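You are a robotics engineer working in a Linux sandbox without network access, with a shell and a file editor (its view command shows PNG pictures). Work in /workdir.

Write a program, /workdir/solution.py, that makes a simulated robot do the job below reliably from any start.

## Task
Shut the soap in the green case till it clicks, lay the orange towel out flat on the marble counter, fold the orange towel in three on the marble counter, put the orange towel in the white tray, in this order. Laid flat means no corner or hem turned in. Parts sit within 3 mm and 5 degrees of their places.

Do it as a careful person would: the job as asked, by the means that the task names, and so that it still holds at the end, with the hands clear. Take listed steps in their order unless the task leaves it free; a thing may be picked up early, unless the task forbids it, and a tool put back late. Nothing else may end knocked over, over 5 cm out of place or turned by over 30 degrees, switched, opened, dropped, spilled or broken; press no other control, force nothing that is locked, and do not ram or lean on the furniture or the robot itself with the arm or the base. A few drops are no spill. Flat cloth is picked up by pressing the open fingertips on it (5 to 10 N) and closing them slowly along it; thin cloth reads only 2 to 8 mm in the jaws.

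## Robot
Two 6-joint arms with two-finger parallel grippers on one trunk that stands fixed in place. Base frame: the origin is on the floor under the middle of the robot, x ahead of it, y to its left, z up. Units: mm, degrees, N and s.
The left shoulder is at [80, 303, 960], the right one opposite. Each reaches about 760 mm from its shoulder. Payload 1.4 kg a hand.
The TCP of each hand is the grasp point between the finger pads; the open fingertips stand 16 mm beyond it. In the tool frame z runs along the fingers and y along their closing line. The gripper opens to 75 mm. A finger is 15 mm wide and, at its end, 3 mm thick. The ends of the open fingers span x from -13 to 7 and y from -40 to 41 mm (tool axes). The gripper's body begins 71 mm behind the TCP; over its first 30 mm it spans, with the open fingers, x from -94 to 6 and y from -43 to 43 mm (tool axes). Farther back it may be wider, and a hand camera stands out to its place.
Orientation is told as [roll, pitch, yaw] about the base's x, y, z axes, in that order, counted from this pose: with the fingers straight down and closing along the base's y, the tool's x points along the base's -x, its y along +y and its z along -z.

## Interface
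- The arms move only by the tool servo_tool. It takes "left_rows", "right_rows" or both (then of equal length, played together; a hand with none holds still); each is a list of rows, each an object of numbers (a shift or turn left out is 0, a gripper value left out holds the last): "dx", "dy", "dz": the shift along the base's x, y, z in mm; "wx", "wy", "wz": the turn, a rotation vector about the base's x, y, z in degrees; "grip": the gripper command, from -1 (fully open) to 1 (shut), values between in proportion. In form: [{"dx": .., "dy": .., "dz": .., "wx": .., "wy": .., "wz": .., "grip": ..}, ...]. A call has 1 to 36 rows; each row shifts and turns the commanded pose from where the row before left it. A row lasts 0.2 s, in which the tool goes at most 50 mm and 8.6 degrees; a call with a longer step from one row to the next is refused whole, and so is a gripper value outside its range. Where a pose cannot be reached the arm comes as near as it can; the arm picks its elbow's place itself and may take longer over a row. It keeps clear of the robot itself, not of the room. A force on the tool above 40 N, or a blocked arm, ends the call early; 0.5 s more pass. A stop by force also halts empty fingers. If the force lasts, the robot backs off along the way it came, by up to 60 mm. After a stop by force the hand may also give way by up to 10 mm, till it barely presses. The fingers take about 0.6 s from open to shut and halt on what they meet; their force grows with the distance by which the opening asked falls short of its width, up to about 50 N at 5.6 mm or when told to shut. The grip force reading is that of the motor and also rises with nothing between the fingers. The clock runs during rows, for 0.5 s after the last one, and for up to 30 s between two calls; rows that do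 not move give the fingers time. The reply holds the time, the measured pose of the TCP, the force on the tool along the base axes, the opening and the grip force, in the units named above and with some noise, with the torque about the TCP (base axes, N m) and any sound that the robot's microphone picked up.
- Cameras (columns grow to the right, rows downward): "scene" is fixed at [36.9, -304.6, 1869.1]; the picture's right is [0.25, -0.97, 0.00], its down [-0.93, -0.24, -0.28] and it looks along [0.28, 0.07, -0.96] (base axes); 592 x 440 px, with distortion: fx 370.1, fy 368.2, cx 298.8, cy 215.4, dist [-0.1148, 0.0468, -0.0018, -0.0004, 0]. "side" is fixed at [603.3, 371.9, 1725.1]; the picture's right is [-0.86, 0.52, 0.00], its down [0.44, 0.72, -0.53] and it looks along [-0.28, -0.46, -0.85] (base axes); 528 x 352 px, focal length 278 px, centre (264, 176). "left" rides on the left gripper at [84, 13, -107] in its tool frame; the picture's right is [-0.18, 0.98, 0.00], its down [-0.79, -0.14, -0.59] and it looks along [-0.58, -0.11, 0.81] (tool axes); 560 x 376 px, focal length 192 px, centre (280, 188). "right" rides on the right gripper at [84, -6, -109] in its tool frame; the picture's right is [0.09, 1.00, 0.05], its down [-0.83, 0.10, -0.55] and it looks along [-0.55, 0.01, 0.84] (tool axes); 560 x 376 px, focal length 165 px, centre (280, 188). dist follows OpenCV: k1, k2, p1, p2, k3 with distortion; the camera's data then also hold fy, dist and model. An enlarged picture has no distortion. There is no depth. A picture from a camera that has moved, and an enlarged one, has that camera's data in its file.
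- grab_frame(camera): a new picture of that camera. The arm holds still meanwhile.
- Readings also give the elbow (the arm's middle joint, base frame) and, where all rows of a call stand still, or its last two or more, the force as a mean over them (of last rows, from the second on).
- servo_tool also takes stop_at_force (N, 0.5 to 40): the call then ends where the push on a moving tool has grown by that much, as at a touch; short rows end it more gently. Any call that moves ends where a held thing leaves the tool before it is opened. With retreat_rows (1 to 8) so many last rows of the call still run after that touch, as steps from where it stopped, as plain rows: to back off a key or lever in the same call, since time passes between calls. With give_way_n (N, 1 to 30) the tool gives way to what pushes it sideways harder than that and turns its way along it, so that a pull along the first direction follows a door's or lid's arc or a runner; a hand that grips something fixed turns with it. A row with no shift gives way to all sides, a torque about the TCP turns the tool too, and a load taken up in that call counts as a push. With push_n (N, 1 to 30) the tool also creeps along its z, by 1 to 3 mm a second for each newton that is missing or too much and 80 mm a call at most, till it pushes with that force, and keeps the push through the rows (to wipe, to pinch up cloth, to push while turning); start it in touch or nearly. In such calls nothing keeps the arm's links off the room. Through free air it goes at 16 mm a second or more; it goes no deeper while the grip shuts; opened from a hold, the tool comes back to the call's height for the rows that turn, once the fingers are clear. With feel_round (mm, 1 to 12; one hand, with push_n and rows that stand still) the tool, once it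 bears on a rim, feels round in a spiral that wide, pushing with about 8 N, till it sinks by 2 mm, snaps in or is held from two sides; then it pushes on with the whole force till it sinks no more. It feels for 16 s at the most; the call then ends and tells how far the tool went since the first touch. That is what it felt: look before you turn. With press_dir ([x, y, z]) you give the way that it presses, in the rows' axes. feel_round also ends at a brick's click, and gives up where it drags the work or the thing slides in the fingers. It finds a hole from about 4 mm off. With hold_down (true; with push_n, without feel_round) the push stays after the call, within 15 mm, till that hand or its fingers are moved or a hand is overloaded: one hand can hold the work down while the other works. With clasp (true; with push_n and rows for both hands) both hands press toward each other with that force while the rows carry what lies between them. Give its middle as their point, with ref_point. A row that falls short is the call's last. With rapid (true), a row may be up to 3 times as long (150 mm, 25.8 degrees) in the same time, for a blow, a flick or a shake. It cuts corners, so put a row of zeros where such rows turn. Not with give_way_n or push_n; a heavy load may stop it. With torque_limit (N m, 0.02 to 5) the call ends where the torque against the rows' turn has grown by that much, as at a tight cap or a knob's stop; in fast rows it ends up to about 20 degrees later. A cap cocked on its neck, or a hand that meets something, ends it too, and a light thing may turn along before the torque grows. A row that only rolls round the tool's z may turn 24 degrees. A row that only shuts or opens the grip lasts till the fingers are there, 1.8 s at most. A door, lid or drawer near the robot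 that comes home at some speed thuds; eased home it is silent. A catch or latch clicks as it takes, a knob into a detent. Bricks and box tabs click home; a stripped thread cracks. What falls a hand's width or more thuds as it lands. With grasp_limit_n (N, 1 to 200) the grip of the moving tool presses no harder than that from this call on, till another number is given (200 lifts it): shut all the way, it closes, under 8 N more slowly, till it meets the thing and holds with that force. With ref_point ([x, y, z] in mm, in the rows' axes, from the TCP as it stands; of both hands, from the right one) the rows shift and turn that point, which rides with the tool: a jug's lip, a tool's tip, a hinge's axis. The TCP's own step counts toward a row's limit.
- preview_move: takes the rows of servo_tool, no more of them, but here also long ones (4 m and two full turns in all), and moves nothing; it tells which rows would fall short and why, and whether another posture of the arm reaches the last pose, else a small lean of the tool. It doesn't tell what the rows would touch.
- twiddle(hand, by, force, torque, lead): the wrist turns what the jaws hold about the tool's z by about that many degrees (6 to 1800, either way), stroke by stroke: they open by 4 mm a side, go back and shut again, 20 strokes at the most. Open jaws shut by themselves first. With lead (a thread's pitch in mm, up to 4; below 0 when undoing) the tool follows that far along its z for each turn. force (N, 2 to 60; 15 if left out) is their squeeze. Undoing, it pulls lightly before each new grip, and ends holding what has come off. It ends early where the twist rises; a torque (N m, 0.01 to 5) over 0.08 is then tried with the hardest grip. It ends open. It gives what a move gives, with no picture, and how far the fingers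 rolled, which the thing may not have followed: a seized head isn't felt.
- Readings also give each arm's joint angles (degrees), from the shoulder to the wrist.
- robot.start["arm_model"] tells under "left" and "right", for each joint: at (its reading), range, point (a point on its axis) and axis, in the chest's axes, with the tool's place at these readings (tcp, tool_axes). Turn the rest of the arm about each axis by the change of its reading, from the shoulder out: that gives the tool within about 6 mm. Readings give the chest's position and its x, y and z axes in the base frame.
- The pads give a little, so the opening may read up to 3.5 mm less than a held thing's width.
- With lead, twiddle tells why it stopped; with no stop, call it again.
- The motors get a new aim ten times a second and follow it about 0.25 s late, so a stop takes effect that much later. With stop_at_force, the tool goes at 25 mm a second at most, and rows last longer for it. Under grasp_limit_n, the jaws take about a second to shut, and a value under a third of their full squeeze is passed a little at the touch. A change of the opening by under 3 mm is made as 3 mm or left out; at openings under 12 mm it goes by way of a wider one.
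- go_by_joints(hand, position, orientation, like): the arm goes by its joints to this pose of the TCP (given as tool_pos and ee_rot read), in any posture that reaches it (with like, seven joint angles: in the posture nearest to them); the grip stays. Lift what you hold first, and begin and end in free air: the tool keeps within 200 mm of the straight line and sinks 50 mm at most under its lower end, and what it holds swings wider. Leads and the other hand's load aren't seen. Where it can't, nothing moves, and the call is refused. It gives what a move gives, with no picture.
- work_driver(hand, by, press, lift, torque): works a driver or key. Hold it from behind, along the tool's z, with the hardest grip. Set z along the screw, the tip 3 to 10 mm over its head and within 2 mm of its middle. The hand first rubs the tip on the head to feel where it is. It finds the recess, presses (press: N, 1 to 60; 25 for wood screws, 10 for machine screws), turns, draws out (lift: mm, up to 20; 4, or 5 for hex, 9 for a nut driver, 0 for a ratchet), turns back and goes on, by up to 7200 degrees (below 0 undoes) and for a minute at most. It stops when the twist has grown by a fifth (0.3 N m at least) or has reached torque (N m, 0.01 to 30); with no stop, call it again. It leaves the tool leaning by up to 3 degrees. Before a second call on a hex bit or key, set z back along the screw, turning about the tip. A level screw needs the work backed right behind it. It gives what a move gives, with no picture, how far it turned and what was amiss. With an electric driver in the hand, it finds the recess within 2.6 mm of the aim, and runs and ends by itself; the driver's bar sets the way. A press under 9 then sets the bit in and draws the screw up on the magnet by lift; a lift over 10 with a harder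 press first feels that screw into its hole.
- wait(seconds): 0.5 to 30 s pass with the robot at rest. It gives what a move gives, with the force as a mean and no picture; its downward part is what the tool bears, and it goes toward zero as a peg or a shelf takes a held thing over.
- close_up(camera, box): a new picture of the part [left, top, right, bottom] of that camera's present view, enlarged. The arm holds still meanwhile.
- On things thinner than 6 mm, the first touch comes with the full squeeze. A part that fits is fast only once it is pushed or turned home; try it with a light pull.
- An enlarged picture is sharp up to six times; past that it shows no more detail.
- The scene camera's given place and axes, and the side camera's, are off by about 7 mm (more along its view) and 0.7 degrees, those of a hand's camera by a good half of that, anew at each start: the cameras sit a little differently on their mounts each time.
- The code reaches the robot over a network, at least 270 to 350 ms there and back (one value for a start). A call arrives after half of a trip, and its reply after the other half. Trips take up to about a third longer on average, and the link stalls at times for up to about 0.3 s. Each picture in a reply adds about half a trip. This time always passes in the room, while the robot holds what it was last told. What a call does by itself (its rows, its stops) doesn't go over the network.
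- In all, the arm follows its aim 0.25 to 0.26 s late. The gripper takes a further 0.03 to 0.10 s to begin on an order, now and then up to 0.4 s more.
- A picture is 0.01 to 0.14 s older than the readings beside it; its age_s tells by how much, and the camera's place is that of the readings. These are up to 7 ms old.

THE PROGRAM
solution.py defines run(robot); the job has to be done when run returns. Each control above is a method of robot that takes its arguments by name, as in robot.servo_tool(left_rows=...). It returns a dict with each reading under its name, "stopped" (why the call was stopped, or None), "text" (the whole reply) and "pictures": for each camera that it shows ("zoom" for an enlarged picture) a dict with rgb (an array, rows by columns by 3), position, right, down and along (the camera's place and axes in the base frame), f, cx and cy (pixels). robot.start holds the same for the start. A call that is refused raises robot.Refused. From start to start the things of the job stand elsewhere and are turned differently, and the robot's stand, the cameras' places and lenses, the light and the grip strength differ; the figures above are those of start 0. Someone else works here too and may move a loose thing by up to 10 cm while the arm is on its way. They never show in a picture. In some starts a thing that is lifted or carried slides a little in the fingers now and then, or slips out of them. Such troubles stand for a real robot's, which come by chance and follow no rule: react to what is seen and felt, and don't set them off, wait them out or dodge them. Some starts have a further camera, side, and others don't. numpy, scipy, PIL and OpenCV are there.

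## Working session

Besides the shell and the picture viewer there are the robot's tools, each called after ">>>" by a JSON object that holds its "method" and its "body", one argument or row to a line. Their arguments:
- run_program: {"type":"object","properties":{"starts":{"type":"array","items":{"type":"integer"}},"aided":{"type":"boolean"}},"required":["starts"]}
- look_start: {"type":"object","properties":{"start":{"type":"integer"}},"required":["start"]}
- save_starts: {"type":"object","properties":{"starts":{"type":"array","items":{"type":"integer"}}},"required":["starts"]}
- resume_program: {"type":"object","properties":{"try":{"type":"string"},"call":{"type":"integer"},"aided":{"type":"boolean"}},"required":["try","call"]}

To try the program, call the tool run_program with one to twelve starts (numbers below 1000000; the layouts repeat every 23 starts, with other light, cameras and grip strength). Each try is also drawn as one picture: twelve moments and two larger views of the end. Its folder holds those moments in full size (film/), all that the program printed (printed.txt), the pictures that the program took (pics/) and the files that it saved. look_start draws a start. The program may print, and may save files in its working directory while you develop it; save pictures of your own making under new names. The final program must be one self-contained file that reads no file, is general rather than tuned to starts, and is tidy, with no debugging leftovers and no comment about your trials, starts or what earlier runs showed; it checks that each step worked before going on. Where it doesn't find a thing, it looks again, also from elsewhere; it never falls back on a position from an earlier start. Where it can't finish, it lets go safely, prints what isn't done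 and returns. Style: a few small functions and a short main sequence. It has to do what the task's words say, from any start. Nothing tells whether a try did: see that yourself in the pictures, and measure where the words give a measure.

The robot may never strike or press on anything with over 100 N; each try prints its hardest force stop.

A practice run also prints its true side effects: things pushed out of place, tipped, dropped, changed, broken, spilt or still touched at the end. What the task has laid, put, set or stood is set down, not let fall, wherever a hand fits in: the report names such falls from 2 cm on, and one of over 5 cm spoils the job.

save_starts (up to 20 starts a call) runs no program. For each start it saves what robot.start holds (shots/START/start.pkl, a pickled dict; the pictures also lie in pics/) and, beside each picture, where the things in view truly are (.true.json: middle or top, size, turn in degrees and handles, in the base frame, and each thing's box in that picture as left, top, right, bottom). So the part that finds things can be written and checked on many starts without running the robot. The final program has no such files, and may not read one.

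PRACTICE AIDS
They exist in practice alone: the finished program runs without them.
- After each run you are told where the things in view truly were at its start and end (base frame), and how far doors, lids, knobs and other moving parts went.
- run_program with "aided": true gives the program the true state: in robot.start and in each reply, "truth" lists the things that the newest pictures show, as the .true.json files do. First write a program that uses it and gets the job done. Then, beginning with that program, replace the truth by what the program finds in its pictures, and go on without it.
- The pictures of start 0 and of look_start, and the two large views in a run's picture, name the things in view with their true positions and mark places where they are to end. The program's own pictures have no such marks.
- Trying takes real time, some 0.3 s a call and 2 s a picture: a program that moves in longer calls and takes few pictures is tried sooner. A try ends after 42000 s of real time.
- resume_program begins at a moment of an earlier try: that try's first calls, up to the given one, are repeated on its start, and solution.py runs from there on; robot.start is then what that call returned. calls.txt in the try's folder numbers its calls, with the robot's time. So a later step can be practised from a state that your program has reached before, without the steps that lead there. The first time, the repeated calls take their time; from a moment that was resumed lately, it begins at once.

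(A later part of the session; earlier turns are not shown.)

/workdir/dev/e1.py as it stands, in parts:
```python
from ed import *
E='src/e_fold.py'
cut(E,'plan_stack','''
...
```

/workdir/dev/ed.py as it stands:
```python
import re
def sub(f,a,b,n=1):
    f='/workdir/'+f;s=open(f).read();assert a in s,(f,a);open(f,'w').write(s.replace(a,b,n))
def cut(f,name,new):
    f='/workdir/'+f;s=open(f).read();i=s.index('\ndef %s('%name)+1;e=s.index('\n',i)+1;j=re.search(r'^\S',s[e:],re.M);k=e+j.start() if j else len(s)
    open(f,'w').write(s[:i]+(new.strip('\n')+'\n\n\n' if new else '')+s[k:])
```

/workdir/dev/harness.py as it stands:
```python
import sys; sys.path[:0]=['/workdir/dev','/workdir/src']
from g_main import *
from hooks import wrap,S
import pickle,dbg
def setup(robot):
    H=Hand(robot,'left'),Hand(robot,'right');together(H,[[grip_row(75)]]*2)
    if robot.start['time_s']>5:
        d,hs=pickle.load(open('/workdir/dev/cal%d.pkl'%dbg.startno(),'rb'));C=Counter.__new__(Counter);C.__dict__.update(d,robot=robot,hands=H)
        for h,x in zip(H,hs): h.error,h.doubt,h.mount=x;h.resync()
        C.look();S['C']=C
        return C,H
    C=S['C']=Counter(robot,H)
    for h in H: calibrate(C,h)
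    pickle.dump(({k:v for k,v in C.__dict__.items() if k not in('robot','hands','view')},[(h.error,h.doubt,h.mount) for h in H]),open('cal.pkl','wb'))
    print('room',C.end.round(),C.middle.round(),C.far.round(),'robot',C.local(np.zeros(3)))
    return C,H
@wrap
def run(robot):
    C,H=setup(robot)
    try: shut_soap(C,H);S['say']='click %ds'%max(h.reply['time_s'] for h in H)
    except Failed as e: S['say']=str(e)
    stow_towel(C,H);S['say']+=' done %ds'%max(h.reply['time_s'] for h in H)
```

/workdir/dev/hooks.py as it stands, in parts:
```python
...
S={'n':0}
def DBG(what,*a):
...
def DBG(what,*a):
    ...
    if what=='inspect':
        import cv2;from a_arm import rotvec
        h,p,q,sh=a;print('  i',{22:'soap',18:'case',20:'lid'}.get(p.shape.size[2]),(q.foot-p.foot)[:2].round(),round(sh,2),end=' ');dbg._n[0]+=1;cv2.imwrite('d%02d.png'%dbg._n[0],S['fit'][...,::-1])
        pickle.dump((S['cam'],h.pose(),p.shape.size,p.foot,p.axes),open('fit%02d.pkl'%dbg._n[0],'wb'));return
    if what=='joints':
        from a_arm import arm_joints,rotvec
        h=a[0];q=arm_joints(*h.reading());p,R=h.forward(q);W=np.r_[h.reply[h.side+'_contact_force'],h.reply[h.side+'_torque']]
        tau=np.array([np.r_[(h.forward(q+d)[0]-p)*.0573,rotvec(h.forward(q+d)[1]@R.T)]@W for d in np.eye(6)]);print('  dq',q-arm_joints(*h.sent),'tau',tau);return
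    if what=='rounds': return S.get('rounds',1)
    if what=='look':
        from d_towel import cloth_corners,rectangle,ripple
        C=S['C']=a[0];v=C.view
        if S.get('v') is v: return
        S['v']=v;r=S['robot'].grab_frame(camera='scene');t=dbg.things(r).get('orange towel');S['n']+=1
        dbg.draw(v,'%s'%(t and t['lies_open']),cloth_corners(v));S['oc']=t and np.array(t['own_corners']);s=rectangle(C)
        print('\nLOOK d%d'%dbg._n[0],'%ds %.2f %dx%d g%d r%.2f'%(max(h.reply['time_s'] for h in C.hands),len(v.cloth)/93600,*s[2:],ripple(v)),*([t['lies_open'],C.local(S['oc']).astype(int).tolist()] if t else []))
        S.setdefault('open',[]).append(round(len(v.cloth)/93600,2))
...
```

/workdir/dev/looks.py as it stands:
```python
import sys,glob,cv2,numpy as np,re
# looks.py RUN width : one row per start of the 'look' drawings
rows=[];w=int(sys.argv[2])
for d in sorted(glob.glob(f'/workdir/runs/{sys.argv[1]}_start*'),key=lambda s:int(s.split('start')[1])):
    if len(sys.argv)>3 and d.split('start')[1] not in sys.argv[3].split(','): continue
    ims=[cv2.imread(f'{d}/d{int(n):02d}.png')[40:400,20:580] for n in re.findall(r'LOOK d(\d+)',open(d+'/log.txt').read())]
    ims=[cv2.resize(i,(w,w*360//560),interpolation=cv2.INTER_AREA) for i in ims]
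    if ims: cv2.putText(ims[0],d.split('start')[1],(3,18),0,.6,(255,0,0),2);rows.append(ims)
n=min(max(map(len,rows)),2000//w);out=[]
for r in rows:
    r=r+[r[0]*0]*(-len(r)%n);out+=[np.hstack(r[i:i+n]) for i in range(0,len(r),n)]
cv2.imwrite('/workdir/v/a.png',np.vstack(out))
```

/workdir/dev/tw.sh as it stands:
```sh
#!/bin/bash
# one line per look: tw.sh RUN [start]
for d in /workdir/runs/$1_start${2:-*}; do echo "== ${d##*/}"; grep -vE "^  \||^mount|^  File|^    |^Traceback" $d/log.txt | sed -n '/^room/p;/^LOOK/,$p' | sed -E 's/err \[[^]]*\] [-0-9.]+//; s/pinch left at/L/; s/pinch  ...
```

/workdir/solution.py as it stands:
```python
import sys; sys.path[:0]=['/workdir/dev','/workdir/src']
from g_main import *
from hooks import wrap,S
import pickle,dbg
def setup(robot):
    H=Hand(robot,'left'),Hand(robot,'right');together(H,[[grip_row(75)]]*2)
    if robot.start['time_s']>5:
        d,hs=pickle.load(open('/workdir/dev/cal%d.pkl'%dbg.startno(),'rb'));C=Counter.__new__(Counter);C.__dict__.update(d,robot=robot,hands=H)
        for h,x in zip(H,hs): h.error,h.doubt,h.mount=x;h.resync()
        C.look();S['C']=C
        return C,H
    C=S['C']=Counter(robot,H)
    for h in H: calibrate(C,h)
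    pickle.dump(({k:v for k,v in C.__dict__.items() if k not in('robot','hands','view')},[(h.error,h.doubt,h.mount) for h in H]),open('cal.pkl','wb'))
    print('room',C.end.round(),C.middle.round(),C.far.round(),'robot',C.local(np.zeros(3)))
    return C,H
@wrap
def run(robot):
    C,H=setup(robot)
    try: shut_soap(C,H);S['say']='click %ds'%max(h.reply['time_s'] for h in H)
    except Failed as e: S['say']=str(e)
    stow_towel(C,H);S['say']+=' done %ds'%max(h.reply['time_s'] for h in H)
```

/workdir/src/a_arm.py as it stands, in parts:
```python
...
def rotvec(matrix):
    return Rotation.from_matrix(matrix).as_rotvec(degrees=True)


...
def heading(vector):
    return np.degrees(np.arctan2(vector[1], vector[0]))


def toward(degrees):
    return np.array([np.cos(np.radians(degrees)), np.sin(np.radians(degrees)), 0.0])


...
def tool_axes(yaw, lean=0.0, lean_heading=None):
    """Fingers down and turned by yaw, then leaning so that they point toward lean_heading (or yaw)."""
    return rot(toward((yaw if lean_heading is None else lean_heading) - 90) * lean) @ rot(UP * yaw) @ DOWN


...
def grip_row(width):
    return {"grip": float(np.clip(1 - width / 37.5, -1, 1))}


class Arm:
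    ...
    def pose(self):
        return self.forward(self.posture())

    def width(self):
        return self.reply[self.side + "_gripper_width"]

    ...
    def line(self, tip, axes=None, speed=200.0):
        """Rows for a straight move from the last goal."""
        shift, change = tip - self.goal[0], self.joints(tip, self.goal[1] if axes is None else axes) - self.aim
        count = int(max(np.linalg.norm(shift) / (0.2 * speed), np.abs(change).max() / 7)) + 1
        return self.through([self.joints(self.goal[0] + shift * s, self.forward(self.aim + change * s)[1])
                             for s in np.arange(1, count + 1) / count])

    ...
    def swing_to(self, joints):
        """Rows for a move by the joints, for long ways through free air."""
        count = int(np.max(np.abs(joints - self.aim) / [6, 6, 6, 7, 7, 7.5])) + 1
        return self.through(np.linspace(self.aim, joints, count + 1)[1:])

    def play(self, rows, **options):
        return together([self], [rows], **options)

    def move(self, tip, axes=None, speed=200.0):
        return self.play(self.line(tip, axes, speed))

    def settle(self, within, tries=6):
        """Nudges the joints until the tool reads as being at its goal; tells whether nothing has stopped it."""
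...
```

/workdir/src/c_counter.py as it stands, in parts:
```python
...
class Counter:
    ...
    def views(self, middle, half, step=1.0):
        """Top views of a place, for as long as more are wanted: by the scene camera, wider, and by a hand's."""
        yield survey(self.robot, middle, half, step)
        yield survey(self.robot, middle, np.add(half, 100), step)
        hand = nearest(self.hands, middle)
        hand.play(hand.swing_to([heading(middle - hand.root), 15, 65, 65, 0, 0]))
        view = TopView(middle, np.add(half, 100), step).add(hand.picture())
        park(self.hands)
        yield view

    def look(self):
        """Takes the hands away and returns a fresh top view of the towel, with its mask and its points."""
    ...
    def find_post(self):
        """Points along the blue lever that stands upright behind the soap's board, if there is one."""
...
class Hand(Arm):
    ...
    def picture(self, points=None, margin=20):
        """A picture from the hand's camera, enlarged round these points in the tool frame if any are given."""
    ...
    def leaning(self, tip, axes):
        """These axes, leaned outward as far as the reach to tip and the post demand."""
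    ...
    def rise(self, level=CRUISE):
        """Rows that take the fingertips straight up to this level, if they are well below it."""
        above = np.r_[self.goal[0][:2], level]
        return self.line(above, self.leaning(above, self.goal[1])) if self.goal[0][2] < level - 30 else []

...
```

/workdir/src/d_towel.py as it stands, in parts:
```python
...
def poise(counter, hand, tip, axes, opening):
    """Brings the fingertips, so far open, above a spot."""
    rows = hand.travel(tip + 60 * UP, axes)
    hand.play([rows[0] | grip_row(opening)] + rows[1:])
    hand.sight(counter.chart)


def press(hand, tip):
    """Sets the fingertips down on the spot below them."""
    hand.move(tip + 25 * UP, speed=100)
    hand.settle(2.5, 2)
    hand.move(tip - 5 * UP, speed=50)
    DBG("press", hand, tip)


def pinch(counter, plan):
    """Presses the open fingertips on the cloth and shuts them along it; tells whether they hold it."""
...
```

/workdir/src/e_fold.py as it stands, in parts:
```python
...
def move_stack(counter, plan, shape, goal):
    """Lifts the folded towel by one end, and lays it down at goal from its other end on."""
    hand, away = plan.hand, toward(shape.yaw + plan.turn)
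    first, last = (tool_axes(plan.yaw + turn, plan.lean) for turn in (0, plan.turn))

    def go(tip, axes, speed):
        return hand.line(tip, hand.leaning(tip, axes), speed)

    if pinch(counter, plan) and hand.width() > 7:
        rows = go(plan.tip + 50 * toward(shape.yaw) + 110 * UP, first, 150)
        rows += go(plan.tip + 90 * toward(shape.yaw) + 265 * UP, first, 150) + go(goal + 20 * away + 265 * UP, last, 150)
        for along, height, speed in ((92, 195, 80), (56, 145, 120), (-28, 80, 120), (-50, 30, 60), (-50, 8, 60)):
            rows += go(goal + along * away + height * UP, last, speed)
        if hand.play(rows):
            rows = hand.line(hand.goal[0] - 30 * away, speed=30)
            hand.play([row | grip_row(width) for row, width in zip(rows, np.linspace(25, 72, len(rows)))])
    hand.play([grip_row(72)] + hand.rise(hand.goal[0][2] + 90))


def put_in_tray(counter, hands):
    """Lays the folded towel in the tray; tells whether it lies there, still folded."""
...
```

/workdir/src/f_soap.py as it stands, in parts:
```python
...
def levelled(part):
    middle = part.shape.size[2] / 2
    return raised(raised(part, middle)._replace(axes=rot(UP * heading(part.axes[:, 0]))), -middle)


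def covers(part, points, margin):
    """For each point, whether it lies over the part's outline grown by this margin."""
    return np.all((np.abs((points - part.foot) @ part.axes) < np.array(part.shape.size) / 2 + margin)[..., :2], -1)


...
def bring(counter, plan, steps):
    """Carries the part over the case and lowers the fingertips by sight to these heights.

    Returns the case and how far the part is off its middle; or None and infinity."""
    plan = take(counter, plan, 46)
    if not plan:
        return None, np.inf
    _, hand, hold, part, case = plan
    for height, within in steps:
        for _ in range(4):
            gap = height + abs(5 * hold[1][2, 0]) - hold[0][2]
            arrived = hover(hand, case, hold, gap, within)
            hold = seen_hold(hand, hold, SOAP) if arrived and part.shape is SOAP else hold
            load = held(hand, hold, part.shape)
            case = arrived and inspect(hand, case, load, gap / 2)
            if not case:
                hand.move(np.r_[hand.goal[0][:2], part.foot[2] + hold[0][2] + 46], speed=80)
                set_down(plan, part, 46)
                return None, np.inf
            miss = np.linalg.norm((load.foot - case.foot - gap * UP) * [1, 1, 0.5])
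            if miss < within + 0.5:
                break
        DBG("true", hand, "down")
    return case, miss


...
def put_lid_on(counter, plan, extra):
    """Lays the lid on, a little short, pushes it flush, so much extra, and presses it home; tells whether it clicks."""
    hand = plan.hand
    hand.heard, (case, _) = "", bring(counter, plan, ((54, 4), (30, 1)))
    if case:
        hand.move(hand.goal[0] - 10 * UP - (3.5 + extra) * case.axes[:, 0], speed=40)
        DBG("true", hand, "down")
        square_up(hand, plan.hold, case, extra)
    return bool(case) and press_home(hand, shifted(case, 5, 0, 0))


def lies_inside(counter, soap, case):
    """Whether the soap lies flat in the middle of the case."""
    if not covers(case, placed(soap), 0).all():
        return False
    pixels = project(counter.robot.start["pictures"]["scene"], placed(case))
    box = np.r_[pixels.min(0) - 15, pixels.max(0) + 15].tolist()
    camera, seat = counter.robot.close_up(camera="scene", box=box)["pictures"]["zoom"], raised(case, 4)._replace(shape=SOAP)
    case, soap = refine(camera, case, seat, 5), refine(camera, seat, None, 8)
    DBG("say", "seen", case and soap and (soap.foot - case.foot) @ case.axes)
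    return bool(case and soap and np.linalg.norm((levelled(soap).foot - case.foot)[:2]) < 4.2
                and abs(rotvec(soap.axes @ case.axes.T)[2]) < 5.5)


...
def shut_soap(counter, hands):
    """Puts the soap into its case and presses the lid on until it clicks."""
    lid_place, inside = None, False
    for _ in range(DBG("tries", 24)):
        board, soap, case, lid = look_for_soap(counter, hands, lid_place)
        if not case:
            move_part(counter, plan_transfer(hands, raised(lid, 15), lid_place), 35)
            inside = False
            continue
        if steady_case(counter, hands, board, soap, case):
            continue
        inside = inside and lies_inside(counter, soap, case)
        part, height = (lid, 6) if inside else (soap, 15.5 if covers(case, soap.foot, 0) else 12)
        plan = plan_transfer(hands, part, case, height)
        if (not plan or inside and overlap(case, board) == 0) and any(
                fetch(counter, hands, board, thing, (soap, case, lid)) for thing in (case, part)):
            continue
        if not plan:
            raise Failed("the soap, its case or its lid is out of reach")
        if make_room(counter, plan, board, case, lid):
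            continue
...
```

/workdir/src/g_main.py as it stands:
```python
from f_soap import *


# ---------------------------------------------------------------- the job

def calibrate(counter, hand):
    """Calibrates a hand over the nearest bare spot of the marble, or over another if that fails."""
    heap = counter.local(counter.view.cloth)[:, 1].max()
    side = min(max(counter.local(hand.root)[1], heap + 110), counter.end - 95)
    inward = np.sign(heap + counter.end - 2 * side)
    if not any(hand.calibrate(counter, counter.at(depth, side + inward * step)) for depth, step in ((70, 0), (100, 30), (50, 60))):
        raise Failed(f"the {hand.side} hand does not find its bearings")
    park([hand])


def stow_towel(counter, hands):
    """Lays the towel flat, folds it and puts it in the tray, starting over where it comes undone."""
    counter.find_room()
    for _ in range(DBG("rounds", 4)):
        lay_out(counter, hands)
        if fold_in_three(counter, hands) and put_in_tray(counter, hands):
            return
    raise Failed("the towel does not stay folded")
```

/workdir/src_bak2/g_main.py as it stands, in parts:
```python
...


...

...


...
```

```bash
cd /workdir; python dev/looks.py 054 220 3,14,18; N=19 W=150 dev/tw.sh 054 3
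```

```text
== 054_start3
room -84 -314 252 robot [-217.4 32.9 -765 ] 
d24 218s 0.33 219x146 g18 r0.35 0.32 R [121 -543] y-109 l0 c0 37 w 7.8 
d25 265s 0.29 121x240 g30 r0.26 0.28 R [154 -370] y-23 l0 c1 42 w 7.4 
d26 308s 0.51 154x324 g28 r0.28 0.5 pair [376 64] L [126 -125] y-86 l20 c1 23 w 9.4 R [149 -435] y-93 l0 c3 43 w 4.7 
d27 373s 0.56 158x350 g26 r0.29 0.55 R [118 -170] y-8 l0 c2 19 w 5.9 
d28 416s 0.55 174x318 g51 r0.25 0.54 pair [379 0] pair [407 33] L [112 -141] y-68 l20 c2 31 w 6.6 R [38 -460] y-148 l0 c3 29 w 5.5 
d29 482s 0.80 205x366 g36 r0.20 0.78 R [173 -462] y-35 l0 c0 21 w 8.6 
d30 526s 0.64 174x356 g58 r0.27 0.64 L [140 -98] y-83 l15 c0 30 w 4.3 R [65 -448] y-123 l0 c2 53 w 7 
d31 595s 0.58 200x337 g47 r0.33 0.56 R [73 -260] y-14 l0 c3 18 w 5.5 
d32 641s 0.54 164x344 g40 r0.20 0.52 pair [378 1] pair [403 39] L [111 -138] y-48 l20 c3 22 w 6.2 R [106 -466] y-131 l0 c1 12 w 6.2 
d33 708s 0.66 165x379 g19 r0.06 0.64 pair [411 63] pair [392 2] L [129 -134] y-106 l25 c0 31 w 7 R [132 -471] y-50 l0 c1 51 w 8.2 
d34 783s 0.66 159x384 g9 r0.09 0.63 R [112 -154] y-44 l0 c3 20 w 5.1 
d35 829s 0.47 127x357 g44 r0.13 0.46 L [98 -140] y-70 l20 c3 27 w 5.9 R [109 -509] y-76 l0 c1 29 w 8.6 
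d36 906s 0.58 156x373 g33 r0.16 0.56 pair [367 53] pair [380 0] pair [380 10] R [119 -253] y-13 l0 c0 19 w 4.3 stopped: ["right hand out of reach appr
d37 950s 0.48 143x324 g12 r0.23 0.47 pair [407 23] pair [383 1] L [104 -135] y-79 l20 c0 24 w 4.3 ns R [54 -459] y-146 l0 c1 30 w 5.9 
d38 1016s 0.86 214x373 g6 r0.20 0.84 smooth 14 R [203 -312] y-3 l5 c2 189 slid [-19.6 0.2 9.1] 
d39 1040s 0.89 224x371 g7 r0.16 0.88 smooth -10 ns R [52 -311] y-7 l5 c0 170 stopped: ["right hand out of reach approached as far as the arm can: row 
d40 1064s 0.94 233x371 g5 r0.14 0.92 pair [388 1] pair [364 0] L [183 -125] y-71 l25 c3 42 w 5.1 R [219 -460] y-42 l0 c2 53 w 5.9 
d41 1134s 1.00 240x386 g6 r0.05 0.97 ns R [26 -139] y-1 l0 c0 17 w 3.9 
```

View /workdir/v/a.png

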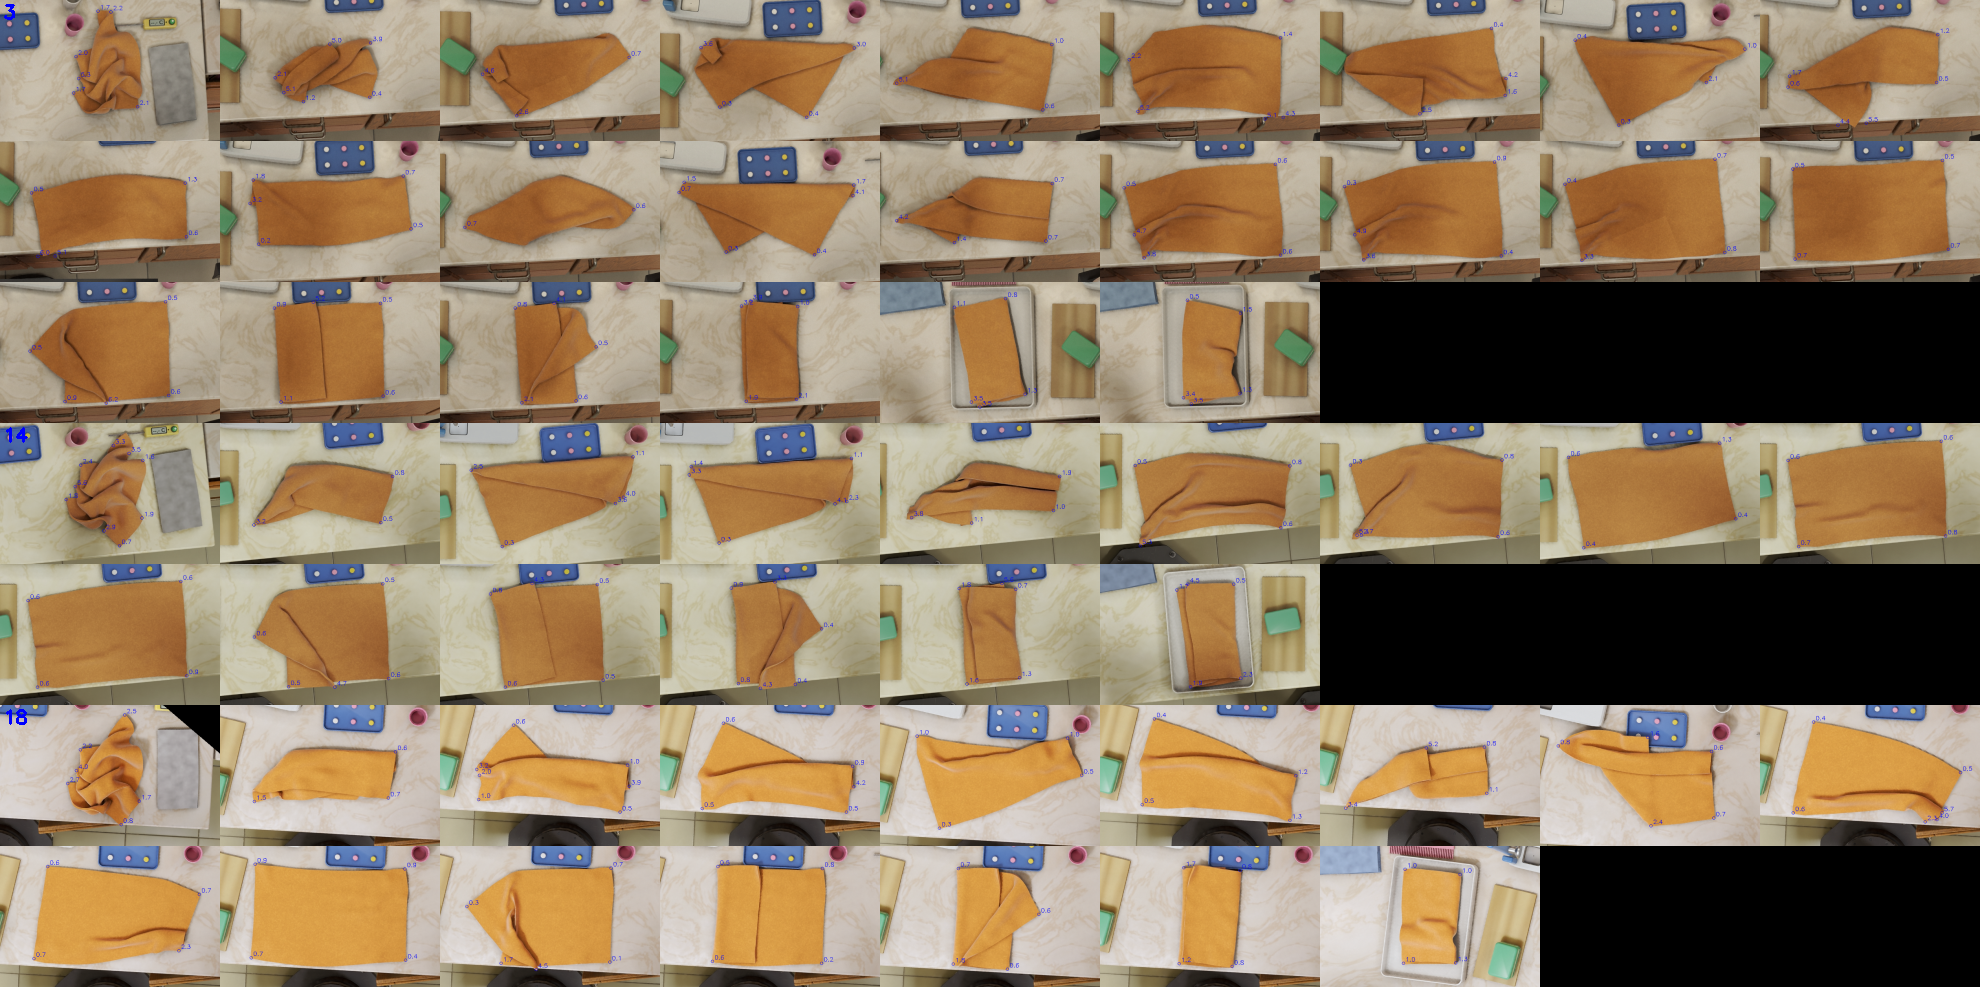

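```bash
cd /workdir; for s in 3 18; do grep -E "out of reach|joint angles|tool_pos" runs/054_start$s/short.txt | cut -c1-260; grep -B2 -A1 "out of reach" runs/054_start$s/log.txt | cut -c1-150; done; python - <<'E'
import re
for s in (3,18):
  for m in re.findall(r"\{'(?:right|left)_rows.*",open(f'runs/054_start{s}/short.txt').read()):
    d=eval(m)
    for k,rows in d.items(): print(k,len(rows),[ [round(r.get(x,0)) for x in ('dx','dy','dz','wx','wy','wz')] for r in rows][::3])
E
```

```text
left_tool_pos: [125.1, 538.7, 1020.0]
left_joint angles: [-74.4, 0.3, 0.0, 94.5, 80.2, 90.8, 1.0]
right_tool_pos: [343.1, -155.2, 787.8]
right_joint angles: [19.1, 23.3, 0.0, 124.3, 31.8, 89.8, 97.6]
right hand out of reach, approached as far as the arm can: row 1 (row 1: the arm can't take that pose from this posture; short by 0.0 mm and 3.0 degrees)
left_tool_pos: [124.0, 541.3, 1018.3]
left_joint angles: [-75.1, 0.7, 0.0, 94.5, 79.8, 90.2, 0.4]
right_tool_pos: [303.7, -339.2, 774.6]
right_joint angles: [-9.3, 12.6, 0.0, 143.4, 10.2, 88.6, -4.4]
right hand out of reach, approached as far as the arm can: row 2 (row 2: the arm would meet the robot's body; short by 5.0 mm and 0.0 degrees)
left_tool_pos: [122.5, 541.7, 1022.6]
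left_joint angles: [-75.1, -0.1, 0.0, 94.3, 79.8, 90.8, 0.5]
right_tool_pos: [473.6, -287.0, 808.4]
right_joint angles: [13.5, 60.8, 0.0, 60.0, 76.1, 132.2, 59.2]
right hand out of reach, approached as far as the arm can: row 1 (row 1: the arm can't take that pose from this posture; short by 0.0 mm and 3.0 degrees)
  pair [380.  10.]
  pinch right at [ 119. -253.] yaw -13 lean 0 err [0.  0.9 4.8] 9.1 c0 19 w 4.3
stopped:  ["right hand out of reach, approached as far as the arm can: row 1 (row 1: the arm can't take that pose from this posture; short by 0.0 mm a

--
LOOK d39 1040s 0.89 224x371 g7 r0.16 0.88 [[21, -143, 28], [15, -495, -3], [259, -495, -5], [218, -102, -5]]
  smooth -10.0
ns   pinch right at [  52. -311.] yaw -7 lean 5 err [0.5 0.7 4.7] 15.6 c0 170 stopped:  ["right hand out of reach, approached as far as the arm can: r
stopped:  ["right hand out of reach, approached as far as the arm can: row 2 (row 2: the arm would meet the robot's body; short by 5.0 mm and 0.0 degr
slid [0. 0. 0.]
--
LOOK d44 1221s 0.44 242x170 g18 r0.23 0.43 [[25, -362, 0], [18, -261, 23], [152, -449, -4], [269, -348, 12]]
  pinch right at [ 137. -417.] yaw -30 lean 0 err [-0.1  2.   5.3] 8.5 c2 36 w 3.5
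stopped:  ["right hand out of reach, approached as far as the arm can: row 1 (row 1: the arm can't take that pose from this posture; short by 0.0 mm a

left_tool_pos: [573.3, 72.0, 803.1]
left_joint angles: [19.3, 65.8, 0.0, 45.0, 51.3, 86.6, 53.9]
right_tool_pos: [555.6, -254.1, 796.9]
right_joint angles: [1.0, 67.7, 0.0, 41.3, 68.3, 88.2, 46.1]
right hand out of reach, approached as far as the arm can: row 1 (row 1: the arm can't take that pose from this posture; short by 0.0 mm and 3.0 degrees)
  | 334 0
  | 350 9
stopped:  ["right hand out of reach, approached as far as the arm can: row 1 (row 1: the arm can't take that pose from this posture; short by 0.0 mm a

right_rows 1 [[0, 0, 0, 0, 0, 0]]
right_rows 2 [[-5, 0, 0, 0, 0, 0]]
right_rows 5 [[0, 0, 0, 0, 0, 0], [21, 13, 3, 1, -5, 0]]
left_rows 1 [[0, 0, 0, 0, 0, 0]]
right_rows 1 [[0, 0, 0, 0, 0, 0]]
```

```bash
cd /workdir; rm -rf src_bak3; cp -r src src_bak3; cd dev; python - <<'E'
from ed import *
sub('src/d_towel.py','''def press(hand, tip):
    """Sets the fingertips down on the spot below them."""
    hand.move(tip + 25 * UP, speed=100)''','''def press(hand, tip, axes=None):
    """Sets the fingertips down on the spot below them."""
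    hand.move(tip + 25 * UP, axes, 100)''')
sub('src/d_towel.py','''    hand.move(tip - 5 * UP, speed=50)''','''    hand.move(tip - 5 * UP, axes, 50)''')
sub('src/d_towel.py','''    hand = plan.hand
    poise(counter, hand, plan.tip, tool_axes(plan.yaw, plan.lean), plan.opening)
    press(hand, plan.tip)''','''    hand, axes = plan.hand, tool_axes(plan.yaw, plan.lean)
    poise(counter, hand, plan.tip, hand.leaning(plan.tip + 60 * UP, axes), plan.opening)
    press(hand, plan.tip, axes)''')
sub('src/e_fold.py','((92, 195, 80), (56, 145, 120), (-28, 80, 120), (-50, 30, 60), (-50, 8, 60))','DBG("path", ((115, 195, 80), (85, 145, 120), (15, 80, 120), (-30, 30, 80), (-55, 8, 50)))')
sub('src/c_counter.py','''        hand.play(hand.swing_to([heading(middle - hand.root), 15, 65, 65, 0, 0]))''','''        wrist = np.interp(np.linalg.norm(middle - hand.root), [450, 850], [85, 58])
        hand.play(hand.swing_to([heading(middle - hand.root), -10, 90, wrist, 0, 0]))''')
sub('src/f_soap.py','''case.axes[:, 0], speed=40)
''','''case.axes[:, 0], speed=40)
        hand.settle(1.5, 3)
''')
sub('src/f_soap.py','15.5 if covers(case, soap.foot, 0) else 12','15.5 if covers(case, soap.foot, 0) else 14')
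sub('src/f_soap.py','''def lies_inside(counter, soap, case):
    """Whether the soap lies flat in the middle of the case."""''','''def lies_inside(counter, soap, case, within):
    """Whether the soap lies flat and square in the case, within this distance of its middle."""''')
sub('src/f_soap.py','''< 4.2
                and abs(rotvec(soap.axes @ case.axes.T)[2]) < 5.5)''','''< within
                and abs(rotvec(soap.axes @ case.axes.T)[2]) < within + 2)''')
sub('src/f_soap.py','''case and soap and (soap.foot - case.foot) @ case.axes)''','''case and soap and np.r_[((levelled(soap).foot - case.foot) @ case.axes)[:2], rotvec(soap.axes @ case.axes.T)[2]])''')
sub('src/f_soap.py','''    for _ in range(DBG("tries", 24)):''','''    for attempt in range(DBG("tries", 24)):''')
sub('src/f_soap.py','lies_inside(counter, soap, case)\n','lies_inside(counter, soap, case, 2.5 + attempt / 10)\n')
sub('dev/hooks.py',"    if what=='rounds'","    if what=='path': return S.get('path',a[0])\n    if what=='rounds'")
E
cd ..; for s in 45 15 18 3; do echo $s; grep -n "" runs/054_start$s/calls.txt | tail -75 | awk '{print $1,$2,$4}' | sed 's/^[0-9]*://' | awk '{printf "%s%s ", substr($3,1,1), (substr($3,1,1)=="g"? $1"@"int($2):"")}'; echo; cp runs/054_start$s/cal.pkl dev/cal$s.pkl; done
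```

```text
45
s g418@802 c c c c g423@805 s g425@809 s s s s s s s g433@828 c c c c g438@831 s g440@835 s s s s s s s g448@855 c c c c g453@857 c s s g457@868 s s s s s s s s s s g468@895 c c c c c g474@898 s g476@906 s s s s s s s s g485@934 c c c c c g491@937 
15
c c g708@1271 s g710@1276 s s s s s s s g718@1295 c c c c g723@1298 s g725@1304 s s s s s s s s g734@1326 c c c c g739@1328 c s g742@1335 s s s s s s s s s s s g754@1363 c c c c c g760@1367 s s g763@1378 s s s s s s s s s s g774@1409 c c c c c g780@1412 
18
s s g664@1232 c c c c g669@1235 s g671@1241 s s s s s s s s g680@1264 c c c c g685@1267 s g687@1272 s s s s s s s s g696@1294 c c c c g701@1297 s g703@1303 s s s s s s s s g712@1324 c c c c g717@1326 c s g720@1336 s s s s s s s s s g730@1365 c c c c c g736@1370 
3
s g583@1194 c c c c g588@1197 s g590@1202 s s s s s s s g598@1221 c c c c g603@1224 s g605@1228 s s s s s s s g613@1248 c c c c g618@1250 c s g621@1259 s s s s s s s s s g631@1289 c c c c c g637@1293 s s g640@1304 s s s s s s s s s g650@1333 c c c c c g656@1337 
```

```bash
cd /workdir; python - <<'E'
s=open('dev/harness.py').read()
s=s.replace("        C.look();S['C']=C\n","        C.look();S['C']=C;H[0].post=H[1].post=C.find_post()\n")
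open('dev/harness.py','w').write(s)
a=s.index('    try: shut_soap')
open('dev/h_tray.py','w').write(s[:a]+"    S['say']=str(put_in_tray(C,H))\n")
E
cp dev/h_tray.py solution.py
```

```text
(no output)
```

>>> {"method": "resume_program", "body": {
  "try": "054_start45",
  "call": 453,
  "aided": true
}}

```text
start 45: the program ran to its end; ended at 950 s after 53 calls; force stops 0; side effects: none; picture: runs/055_start45/film.png
truly, at the start (base frame, mm): green soap case middle [582.0, 54.0, 773.0], turned -15.0 degrees; small soap cake middle [486.0, 15.0, 775.0], turned 10.0 degrees; soap case lid middle [662.0, 33.0, 774.0], turned -172.0 degrees; orange towel middle [523.0, -480.0, 778.0], its own corners [[492.0, -387.0, 761.0], [602.0, -490.0, 761.0], [643.0, -494.0, 800.0], [415.0, -543.0, 762.0]], 32% lying open; marble counter top [579.0, 66.0, 758.0], turned -96.0 degrees; white tray top [607.0, 235.0, 762.0], turned -10.0 degrees; white tray middle [607.0, 235.0, 771.0], turned -10.0 degrees; tablet counting tray middle [681.0, -328.0, 763.0], turned -65.0 degrees; soap board middle [582.0, 51.0, 761.0], turned -9.0 degrees
truly, at the end (base frame, mm): green soap case middle [517.0, 75.0, 773.0], turned 64.0 degrees; soap case lid middle [517.0, 75.0, 786.0], turned -116.0 degrees; orange towel middle [611.0, 237.0, 775.0], its own corners [[510.0, 212.0, 766.0], [523.0, 324.0, 766.0], [721.0, 272.0, 792.0], [725.0, 173.0, 776.0]], 33% lying open; marble counter top [579.0, 66.0, 758.0], turned -96.0 degrees; white tray top [607.0, 235.0, 762.0], turned -10.0 degrees
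truly, parts that move: top hearing drawer slides from 0 (shut) to 380 (open) mm: 0 at the start, 0 to 0 on the way, 0 at the end; crusher lever turns from 0 (shut) to 80 (open) degrees: 80 at the start, 80 to 80 on the way, 80 at the end; sunday lid turns from 0 (shut) to 115 (open) degrees: -0 at the start, -0 to -0 on the way, -0 at the end; monday lid turns from 0 (shut) to 115 (open) degrees: -0 at the start, -0 to -0 on the way, -0 at the end; tuesday lid turns from 0 (shut) to 115 (open) degrees: -0 at the start, -0 to -0 on the way, -0 at the end; wednesday lid turns from 0 (shut) to 115 (open) degrees: -0 at the start, -0 to -0 on the way, -0 at the end; thursday lid turns from 0 (shut) to 115 (open) degrees: -0 at the start, -0 to -0 on the way, -0 at the end; top tablet drawer slides from 0 (shut) to 380 (open) mm: 38.7 at the start, 38.7 to 38.7 on the way, 38.7 at the end
[0.37, 0.36, 0.31] False
```

```bash
cd /workdir; CO=1 dev/tw.sh 055; cat > dev/st.py <<'E'
import cv2,re,sys,glob,numpy as np
# st.py RUNGLOB[:k] ... : the last k looks, cropped
ims=[]
for a in sys.argv[1:]:
  g,k=(a+':99').split(':')[:2]
  for d in sorted(glob.glob('/workdir/runs/'+g)):
    for x in re.findall(r'LOOK d(\d+)',open(d+'/log.txt').read())[-int(k):]:
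        i=cv2.imread(f'{d}/d{int(x):02d}.png')[50:390,170:430];i=cv2.resize(i,None,fx=.75,fy=.75,interpolation=cv2.INTER_AREA);cv2.putText(i,d[14:].replace('start',''),(3,14),0,.5,(255,0,0),1);ims.append(i)
n=min(len(ims),10);ims+=[ims[0]*0]*(-len(ims)%n);cv2.imwrite('/workdir/v/a.png',np.vstack([np.hstack(ims[i:i+n]) for i in range(0,len(ims),n)]))
E
python dev/st.py '055*'; cp v/a.png v/b.png; ls runs/055_start45/film runs/055_start45/pics | tr '\n' ' ' | cut -c1-300
```

```text
== 055_start45

d1 862s 0.37 249x139 g9 r0.24 0.37 [[-1 -254 2] [-4 -143 18] [238 -168 21] [240 -248 7]] R [41 -203] y80 l0 c0 67 w 11.2 tray [178.9 242.4 25 ] -10.75 0.044 
d2 903s 0.36 247x136 g9 r0.11 0.36 [[24 -138 10] [-7 -25 12] [235 -12 24] [253 -92 6]] L [52 -88] y-89 l20 c0 57 w 10.1 tray [178.9 242.4 25 ] -10.75 0.024 
d3 945s 0.31 213x133 g9 r0.34 0.33 [[76 214 1] [76 327 1] [279 297 27] [294 199 11]] 

runs/055_start45/film: 00_0s.png 01_37s.png 02_78s.png 03_138s.png 04_201s.png 05_290s.png 06_431s.png 07_602s.png 08_829s.png 09_862s.png 10_908s.png 11_950s.png  runs/055_start45/pics: 502_scene.json 502_scene.png 504_scene.json 504_scene.png 505_left.json 505_left.png 506_right.json 506_right.png
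```

View /workdir/v/b.png

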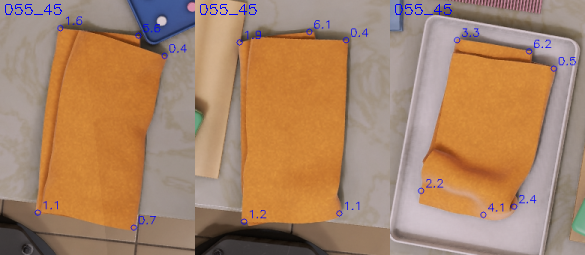

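```bash
cd /workdir; cat > dev/x_stack.py <<'E'
import e_fold
from e_fold import *
FR=[]
def shot(h): 
    c=h.picture(np.array([[0,-110,-40],[0,110,-40],[0,0,130],[70,0,40.]]),5);FR.append(cv2.resize(c['rgb'][::-1,::-1,::-1],(330,220),interpolation=cv2.INTER_AREA))
def move_stack(counter, plan, shape, goal):
    hand, away = plan.hand, toward(shape.yaw + plan.turn)
    first, last = (tool_axes(plan.yaw + turn, plan.lean) for turn in (0, plan.turn))
    def go(tip, axes, speed): return hand.line(tip, hand.leaning(tip, axes), speed)
    if pinch(counter, plan) and hand.width() > 7:
        shot(hand)
        rows = go(plan.tip + 50 * toward(shape.yaw) + 110 * UP, first, 150)
        rows += go(plan.tip + 90 * toward(shape.yaw) + 265 * UP, first, 150) + go(goal + 20 * away + 265 * UP, last, 150)
        hand.play(rows)
        for i,(along, height, speed) in enumerate(DBG('path',None)):
            hand.play(go(goal + along * away + height * UP, last, speed));p,R=hand.pose()
            print('  at',round((p-goal)@away),round(p[2]-goal[2]),'tilt',round(np.degrees(np.arcsin(R[:,2]@away))),end=';')
            if i>0: shot(hand)
        rows = hand.line(hand.goal[0] - 30 * away, speed=30)
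        hand.play([row | grip_row(width) for row, width in zip(rows, np.linspace(25, 72, len(rows)))]);shot(hand)
    hand.play([grip_row(72)] + hand.rise(hand.goal[0][2] + 90))
    cv2.imwrite('strip.png',np.vstack([np.hstack(FR[i:i+6]) for i in range(0,len(FR),6)]))
e_fold.move_stack=move_stack
E
python - <<'E'
s=open('/workdir/dev/h_tray.py').read()
s=s.replace("    S['say']=str(put","    import x_stack;S['path']=((115, 195, 80), (85, 145, 120), (15, 80, 120), (-55, 35, 80), (-48, 8, 50))\n    S['say']=str(put")
open('/workdir/solution.py','w').write(s)
E
```

```text
(no output)
```

>>> {"method": "resume_program", "body": {
  "try": "054_start45",
  "call": 453,
  "aided": true
}}

```text
start 45: the program ran to its end; ended at 964 s after 73 calls; force stops 0; side effects: none; picture: runs/056_start45/film.png
truly, at the start (base frame, mm): green soap case middle [582.0, 54.0, 773.0], turned -15.0 degrees; small soap cake middle [486.0, 15.0, 775.0], turned 10.0 degrees; soap case lid middle [662.0, 33.0, 774.0], turned -172.0 degrees; orange towel middle [523.0, -480.0, 778.0], its own corners [[492.0, -387.0, 761.0], [602.0, -490.0, 761.0], [643.0, -494.0, 800.0], [415.0, -543.0, 762.0]], 32% lying open; marble counter top [579.0, 66.0, 758.0], turned -96.0 degrees; white tray top [607.0, 235.0, 762.0], turned -10.0 degrees; white tray middle [607.0, 235.0, 771.0], turned -10.0 degrees; tablet counting tray middle [681.0, -328.0, 763.0], turned -65.0 degrees; soap board middle [582.0, 51.0, 761.0], turned -9.0 degrees
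truly, at the end (base frame, mm): green soap case middle [517.0, 75.0, 773.0], turned 64.0 degrees; soap case lid middle [517.0, 75.0, 786.0], turned -116.0 degrees; orange towel middle [611.0, 236.0, 776.0], its own corners [[531.0, 202.0, 771.0], [518.0, 312.0, 767.0], [725.0, 274.0, 794.0], [725.0, 184.0, 775.0]], 31% lying open; marble counter top [579.0, 66.0, 758.0], turned -96.0 degrees; white tray top [607.0, 235.0, 762.0], turned -10.0 degrees
truly, parts that move: top hearing drawer slides from 0 (shut) to 380 (open) mm: 0 at the start, 0 to 0 on the way, 0 at the end; sunday lid turns from 0 (shut) to 115 (open) degrees: -0 at the start, -0 to -0 on the way, -0 at the end; monday lid turns from 0 (shut) to 115 (open) degrees: -0 at the start, -0 to -0 on the way, -0 at the end; tuesday lid turns from 0 (shut) to 115 (open) degrees: -0 at the start, -0 to -0 on the way, -0 at the end; wednesday lid turns from 0 (shut) to 115 (open) degrees: -0 at the start, -0 to -0 on the way, -0 at the end; crusher lever turns from 0 (shut) to 80 (open) degrees: 80 at the start, 80 to 80 on the way, 80 at the end; ultraviolet sanitiser start button slides from 0 (shut) to 3 (open) mm: -0 at the start, -0 to -0 on the way, -0 at the end; top tablet drawer slides from 0 (shut) to 380 (open) mm: 38.7 at the start, 38.7 to 38.7 on the way, 38.7 at the end
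[0.37, 0.38, 0.31] False
```

```bash
cd /workdir; W=400 CO=1 dev/tw.sh 056; python dev/st.py '056*'; python - <<'E'
import cv2,numpy as np
a=cv2.imread('/workdir/runs/056_start45/strip.png');b=cv2.imread('/workdir/v/a.png');cv2.imwrite('/workdir/v/a.png',np.vstack([a,np.pad(b,((0,0),(0,a.shape[1]-b.shape[1]),(0,0)))]))
E
```

```text
== 056_start45

d1 862s 0.37 249x139 g9 r0.24 0.37 [[-1 -254 2] [-4 -143 18] [238 -168 21] [240 -248 7]] R [41 -203] y80 l0 c0 67 w 10.8 at 111 187 tilt 31; at 89 146 tilt 23; at 22 82 tilt 8; at -50 34 tilt 1; at -42 16 tilt 1;tray [178.9 242.4 25 ] -10.75 0.044 
d2 910s 0.38 253x139 g4 r0.27 0.37 [[14 -133 2] [1 -22 19] [238 -15 23] [258 -97 6]] L [53 -84] y-93 l20 c0 62 w 11.5 at 105 191 tilt 43; at 83 152 tilt 34; at 20 89 tilt 17; at -48 40 tilt 1; at -39 23 tilt 2;tray [178.9 242.4 25 ] -10.75 0.024 
d3 959s 0.31 216x135 g6 r0.35 0.31 [[98 206 6] [73 314 2] [283 299 29] [292 210 10]] 
```

View /workdir/v/a.png

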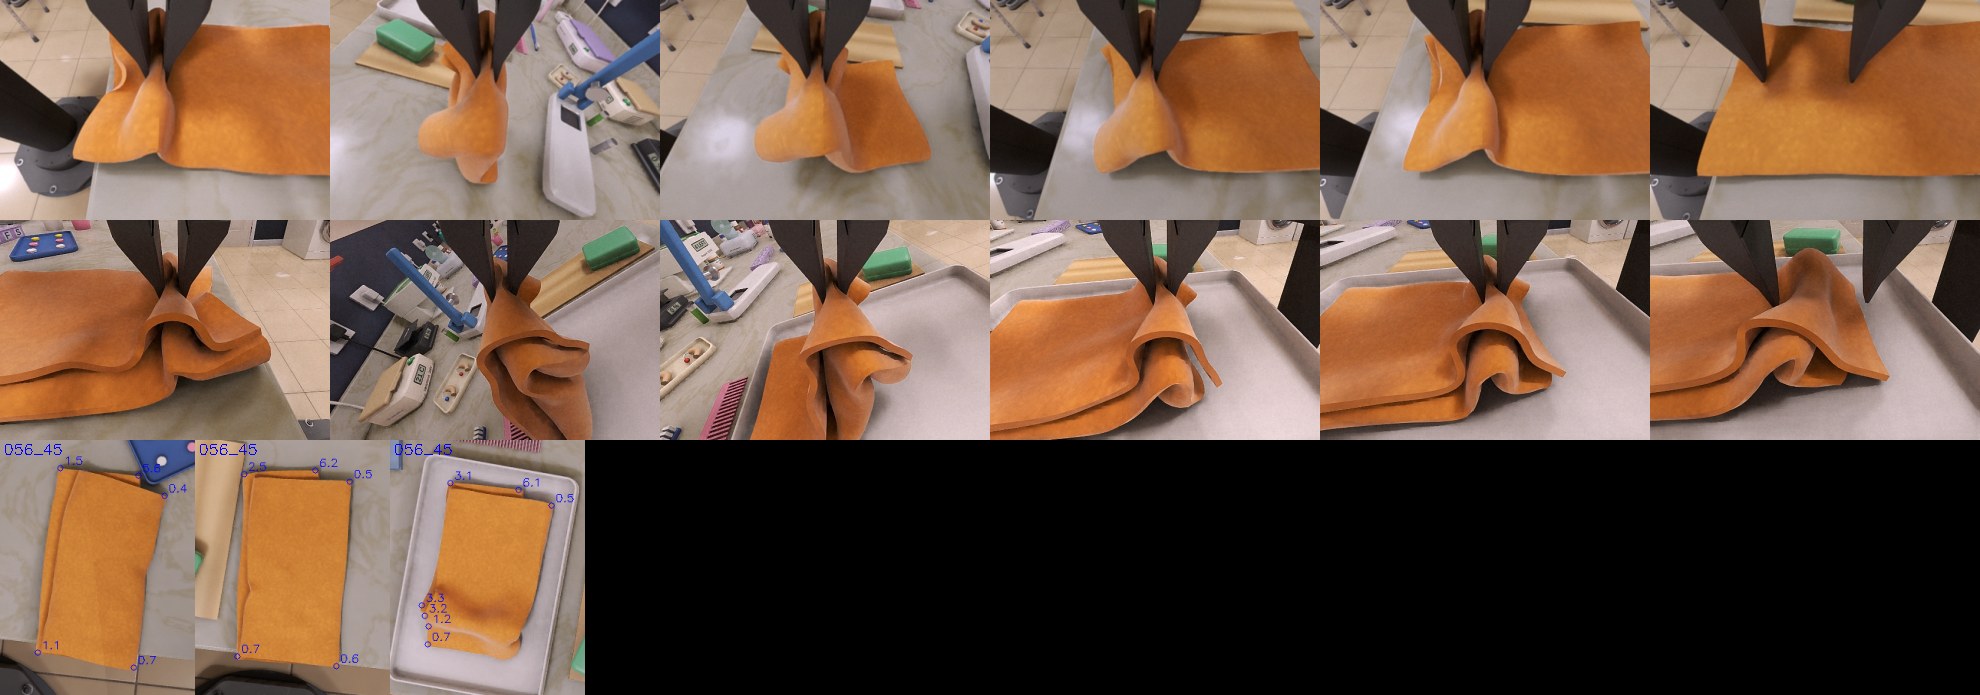

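```bash
cd /workdir; sed -i 's/(-55, 35, 80), (-48, 8, 50)/(-52, 35, 80), (-52, -8, 50)/' solution.py; cat > dev/strip.sh <<'E'
#!/bin/bash
cd /workdir; W=400 CO=1 dev/tw.sh $1; python dev/st.py "$1*"; python - $1 <<'F'
import cv2,sys,glob,numpy as np
a=cv2.imread(glob.glob(f'/workdir/runs/{sys.argv[1]}*/strip.png')[0]);b=cv2.imread('/workdir/v/a.png');a=cv2.resize(a,None,fx=.6,fy=.6,interpolation=cv2.INTER_AREA);h=max(len(a),len(b))
cv2.imwrite('/workdir/v/a.png',np.hstack([np.pad(x,((0,h-len(x)),(0,0),(0,0))) for x in (a,b)]))
F
E
chmod +x dev/strip.sh
```

```text
(no output)
```

>>> {"method": "resume_program", "body": {
  "try": "054_start45",
  "call": 453,
  "aided": true
}}

```text
start 45: the program ran to its end; ended at 965 s after 73 calls; force stops 0; side effects: none; picture: runs/057_start45/film.png
truly, at the start (base frame, mm): green soap case middle [582.0, 54.0, 773.0], turned -15.0 degrees; small soap cake middle [486.0, 15.0, 775.0], turned 10.0 degrees; soap case lid middle [662.0, 33.0, 774.0], turned -172.0 degrees; orange towel middle [523.0, -480.0, 778.0], its own corners [[492.0, -387.0, 761.0], [602.0, -490.0, 761.0], [643.0, -494.0, 800.0], [415.0, -543.0, 762.0]], 32% lying open; marble counter top [579.0, 66.0, 758.0], turned -96.0 degrees; white tray top [607.0, 235.0, 762.0], turned -10.0 degrees; white tray middle [607.0, 235.0, 771.0], turned -10.0 degrees; tablet counting tray middle [681.0, -328.0, 763.0], turned -65.0 degrees; soap board middle [582.0, 51.0, 761.0], turned -9.0 degrees
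truly, at the end (base frame, mm): green soap case middle [517.0, 75.0, 773.0], turned 64.0 degrees; soap case lid middle [517.0, 75.0, 786.0], turned -116.0 degrees; orange towel middle [621.0, 231.0, 776.0], its own corners [[522.0, 198.0, 765.0], [510.0, 299.0, 767.0], [732.0, 273.0, 794.0], [739.0, 184.0, 776.0]], 32% lying open; marble counter top [579.0, 66.0, 758.0], turned -96.0 degrees; white tray top [607.0, 235.0, 762.0], turned -10.0 degrees
truly, parts that move: top hearing drawer slides from 0 (shut) to 380 (open) mm: 0 at the start, 0 to 0 on the way, 0 at the end; sunday lid turns from 0 (shut) to 115 (open) degrees: -0 at the start, -0 to -0 on the way, -0 at the end; monday lid turns from 0 (shut) to 115 (open) degrees: -0 at the start, -0 to -0 on the way, -0 at the end; tuesday lid turns from 0 (shut) to 115 (open) degrees: -0 at the start, -0 to -0 on the way, -0 at the end; wednesday lid turns from 0 (shut) to 115 (open) degrees: -0 at the start, -0 to -0 on the way, -0 at the end; crusher lever turns from 0 (shut) to 80 (open) degrees: 80 at the start, 80 to 80 on the way, 80 at the end; ultraviolet sanitiser start button slides from 0 (shut) to 3 (open) mm: -0 at the start, -0 to -0 on the way, -0 at the end; top tablet drawer slides from 0 (shut) to 380 (open) mm: 38.7 at the start, 38.7 to 38.7 on the way, 38.7 at the end
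[0.37, 0.38, 0.31] False
```

```bash
/workdir/dev/strip.sh 057
```

```text
== 057_start45

d1 862s 0.37 249x139 g9 r0.24 0.37 [[-1 -254 2] [-4 -143 18] [238 -168 21] [240 -248 7]] R [41 -203] y80 l0 c0 67 w 10.8 at 112 187 tilt 31; at 90 147 tilt 24; at 22 83 tilt 8; at -46 32 tilt 1; at -44 12 tilt 2;tray [178.9 242.4 25 ] -10.75 0.044 
d2 910s 0.38 253x138 g4 r0.26 0.37 [[15 -135 2] [-2 -25 21] [235 -9 22] [258 -94 5]] L [53 -85] y-91 l20 c0 62 w 10.4 at 104 190 tilt 42; at 82 154 tilt 34; at 18 88 tilt 16; at -53 37 tilt 0; at -47 11 tilt 1;tray [178.9 242.4 25 ] -10.75 0.025 
d3 960s 0.31 214x134 g6 r0.32 0.32 [[89 201 0] [66 300 2] [290 299 29] [306 211 11]] 
```

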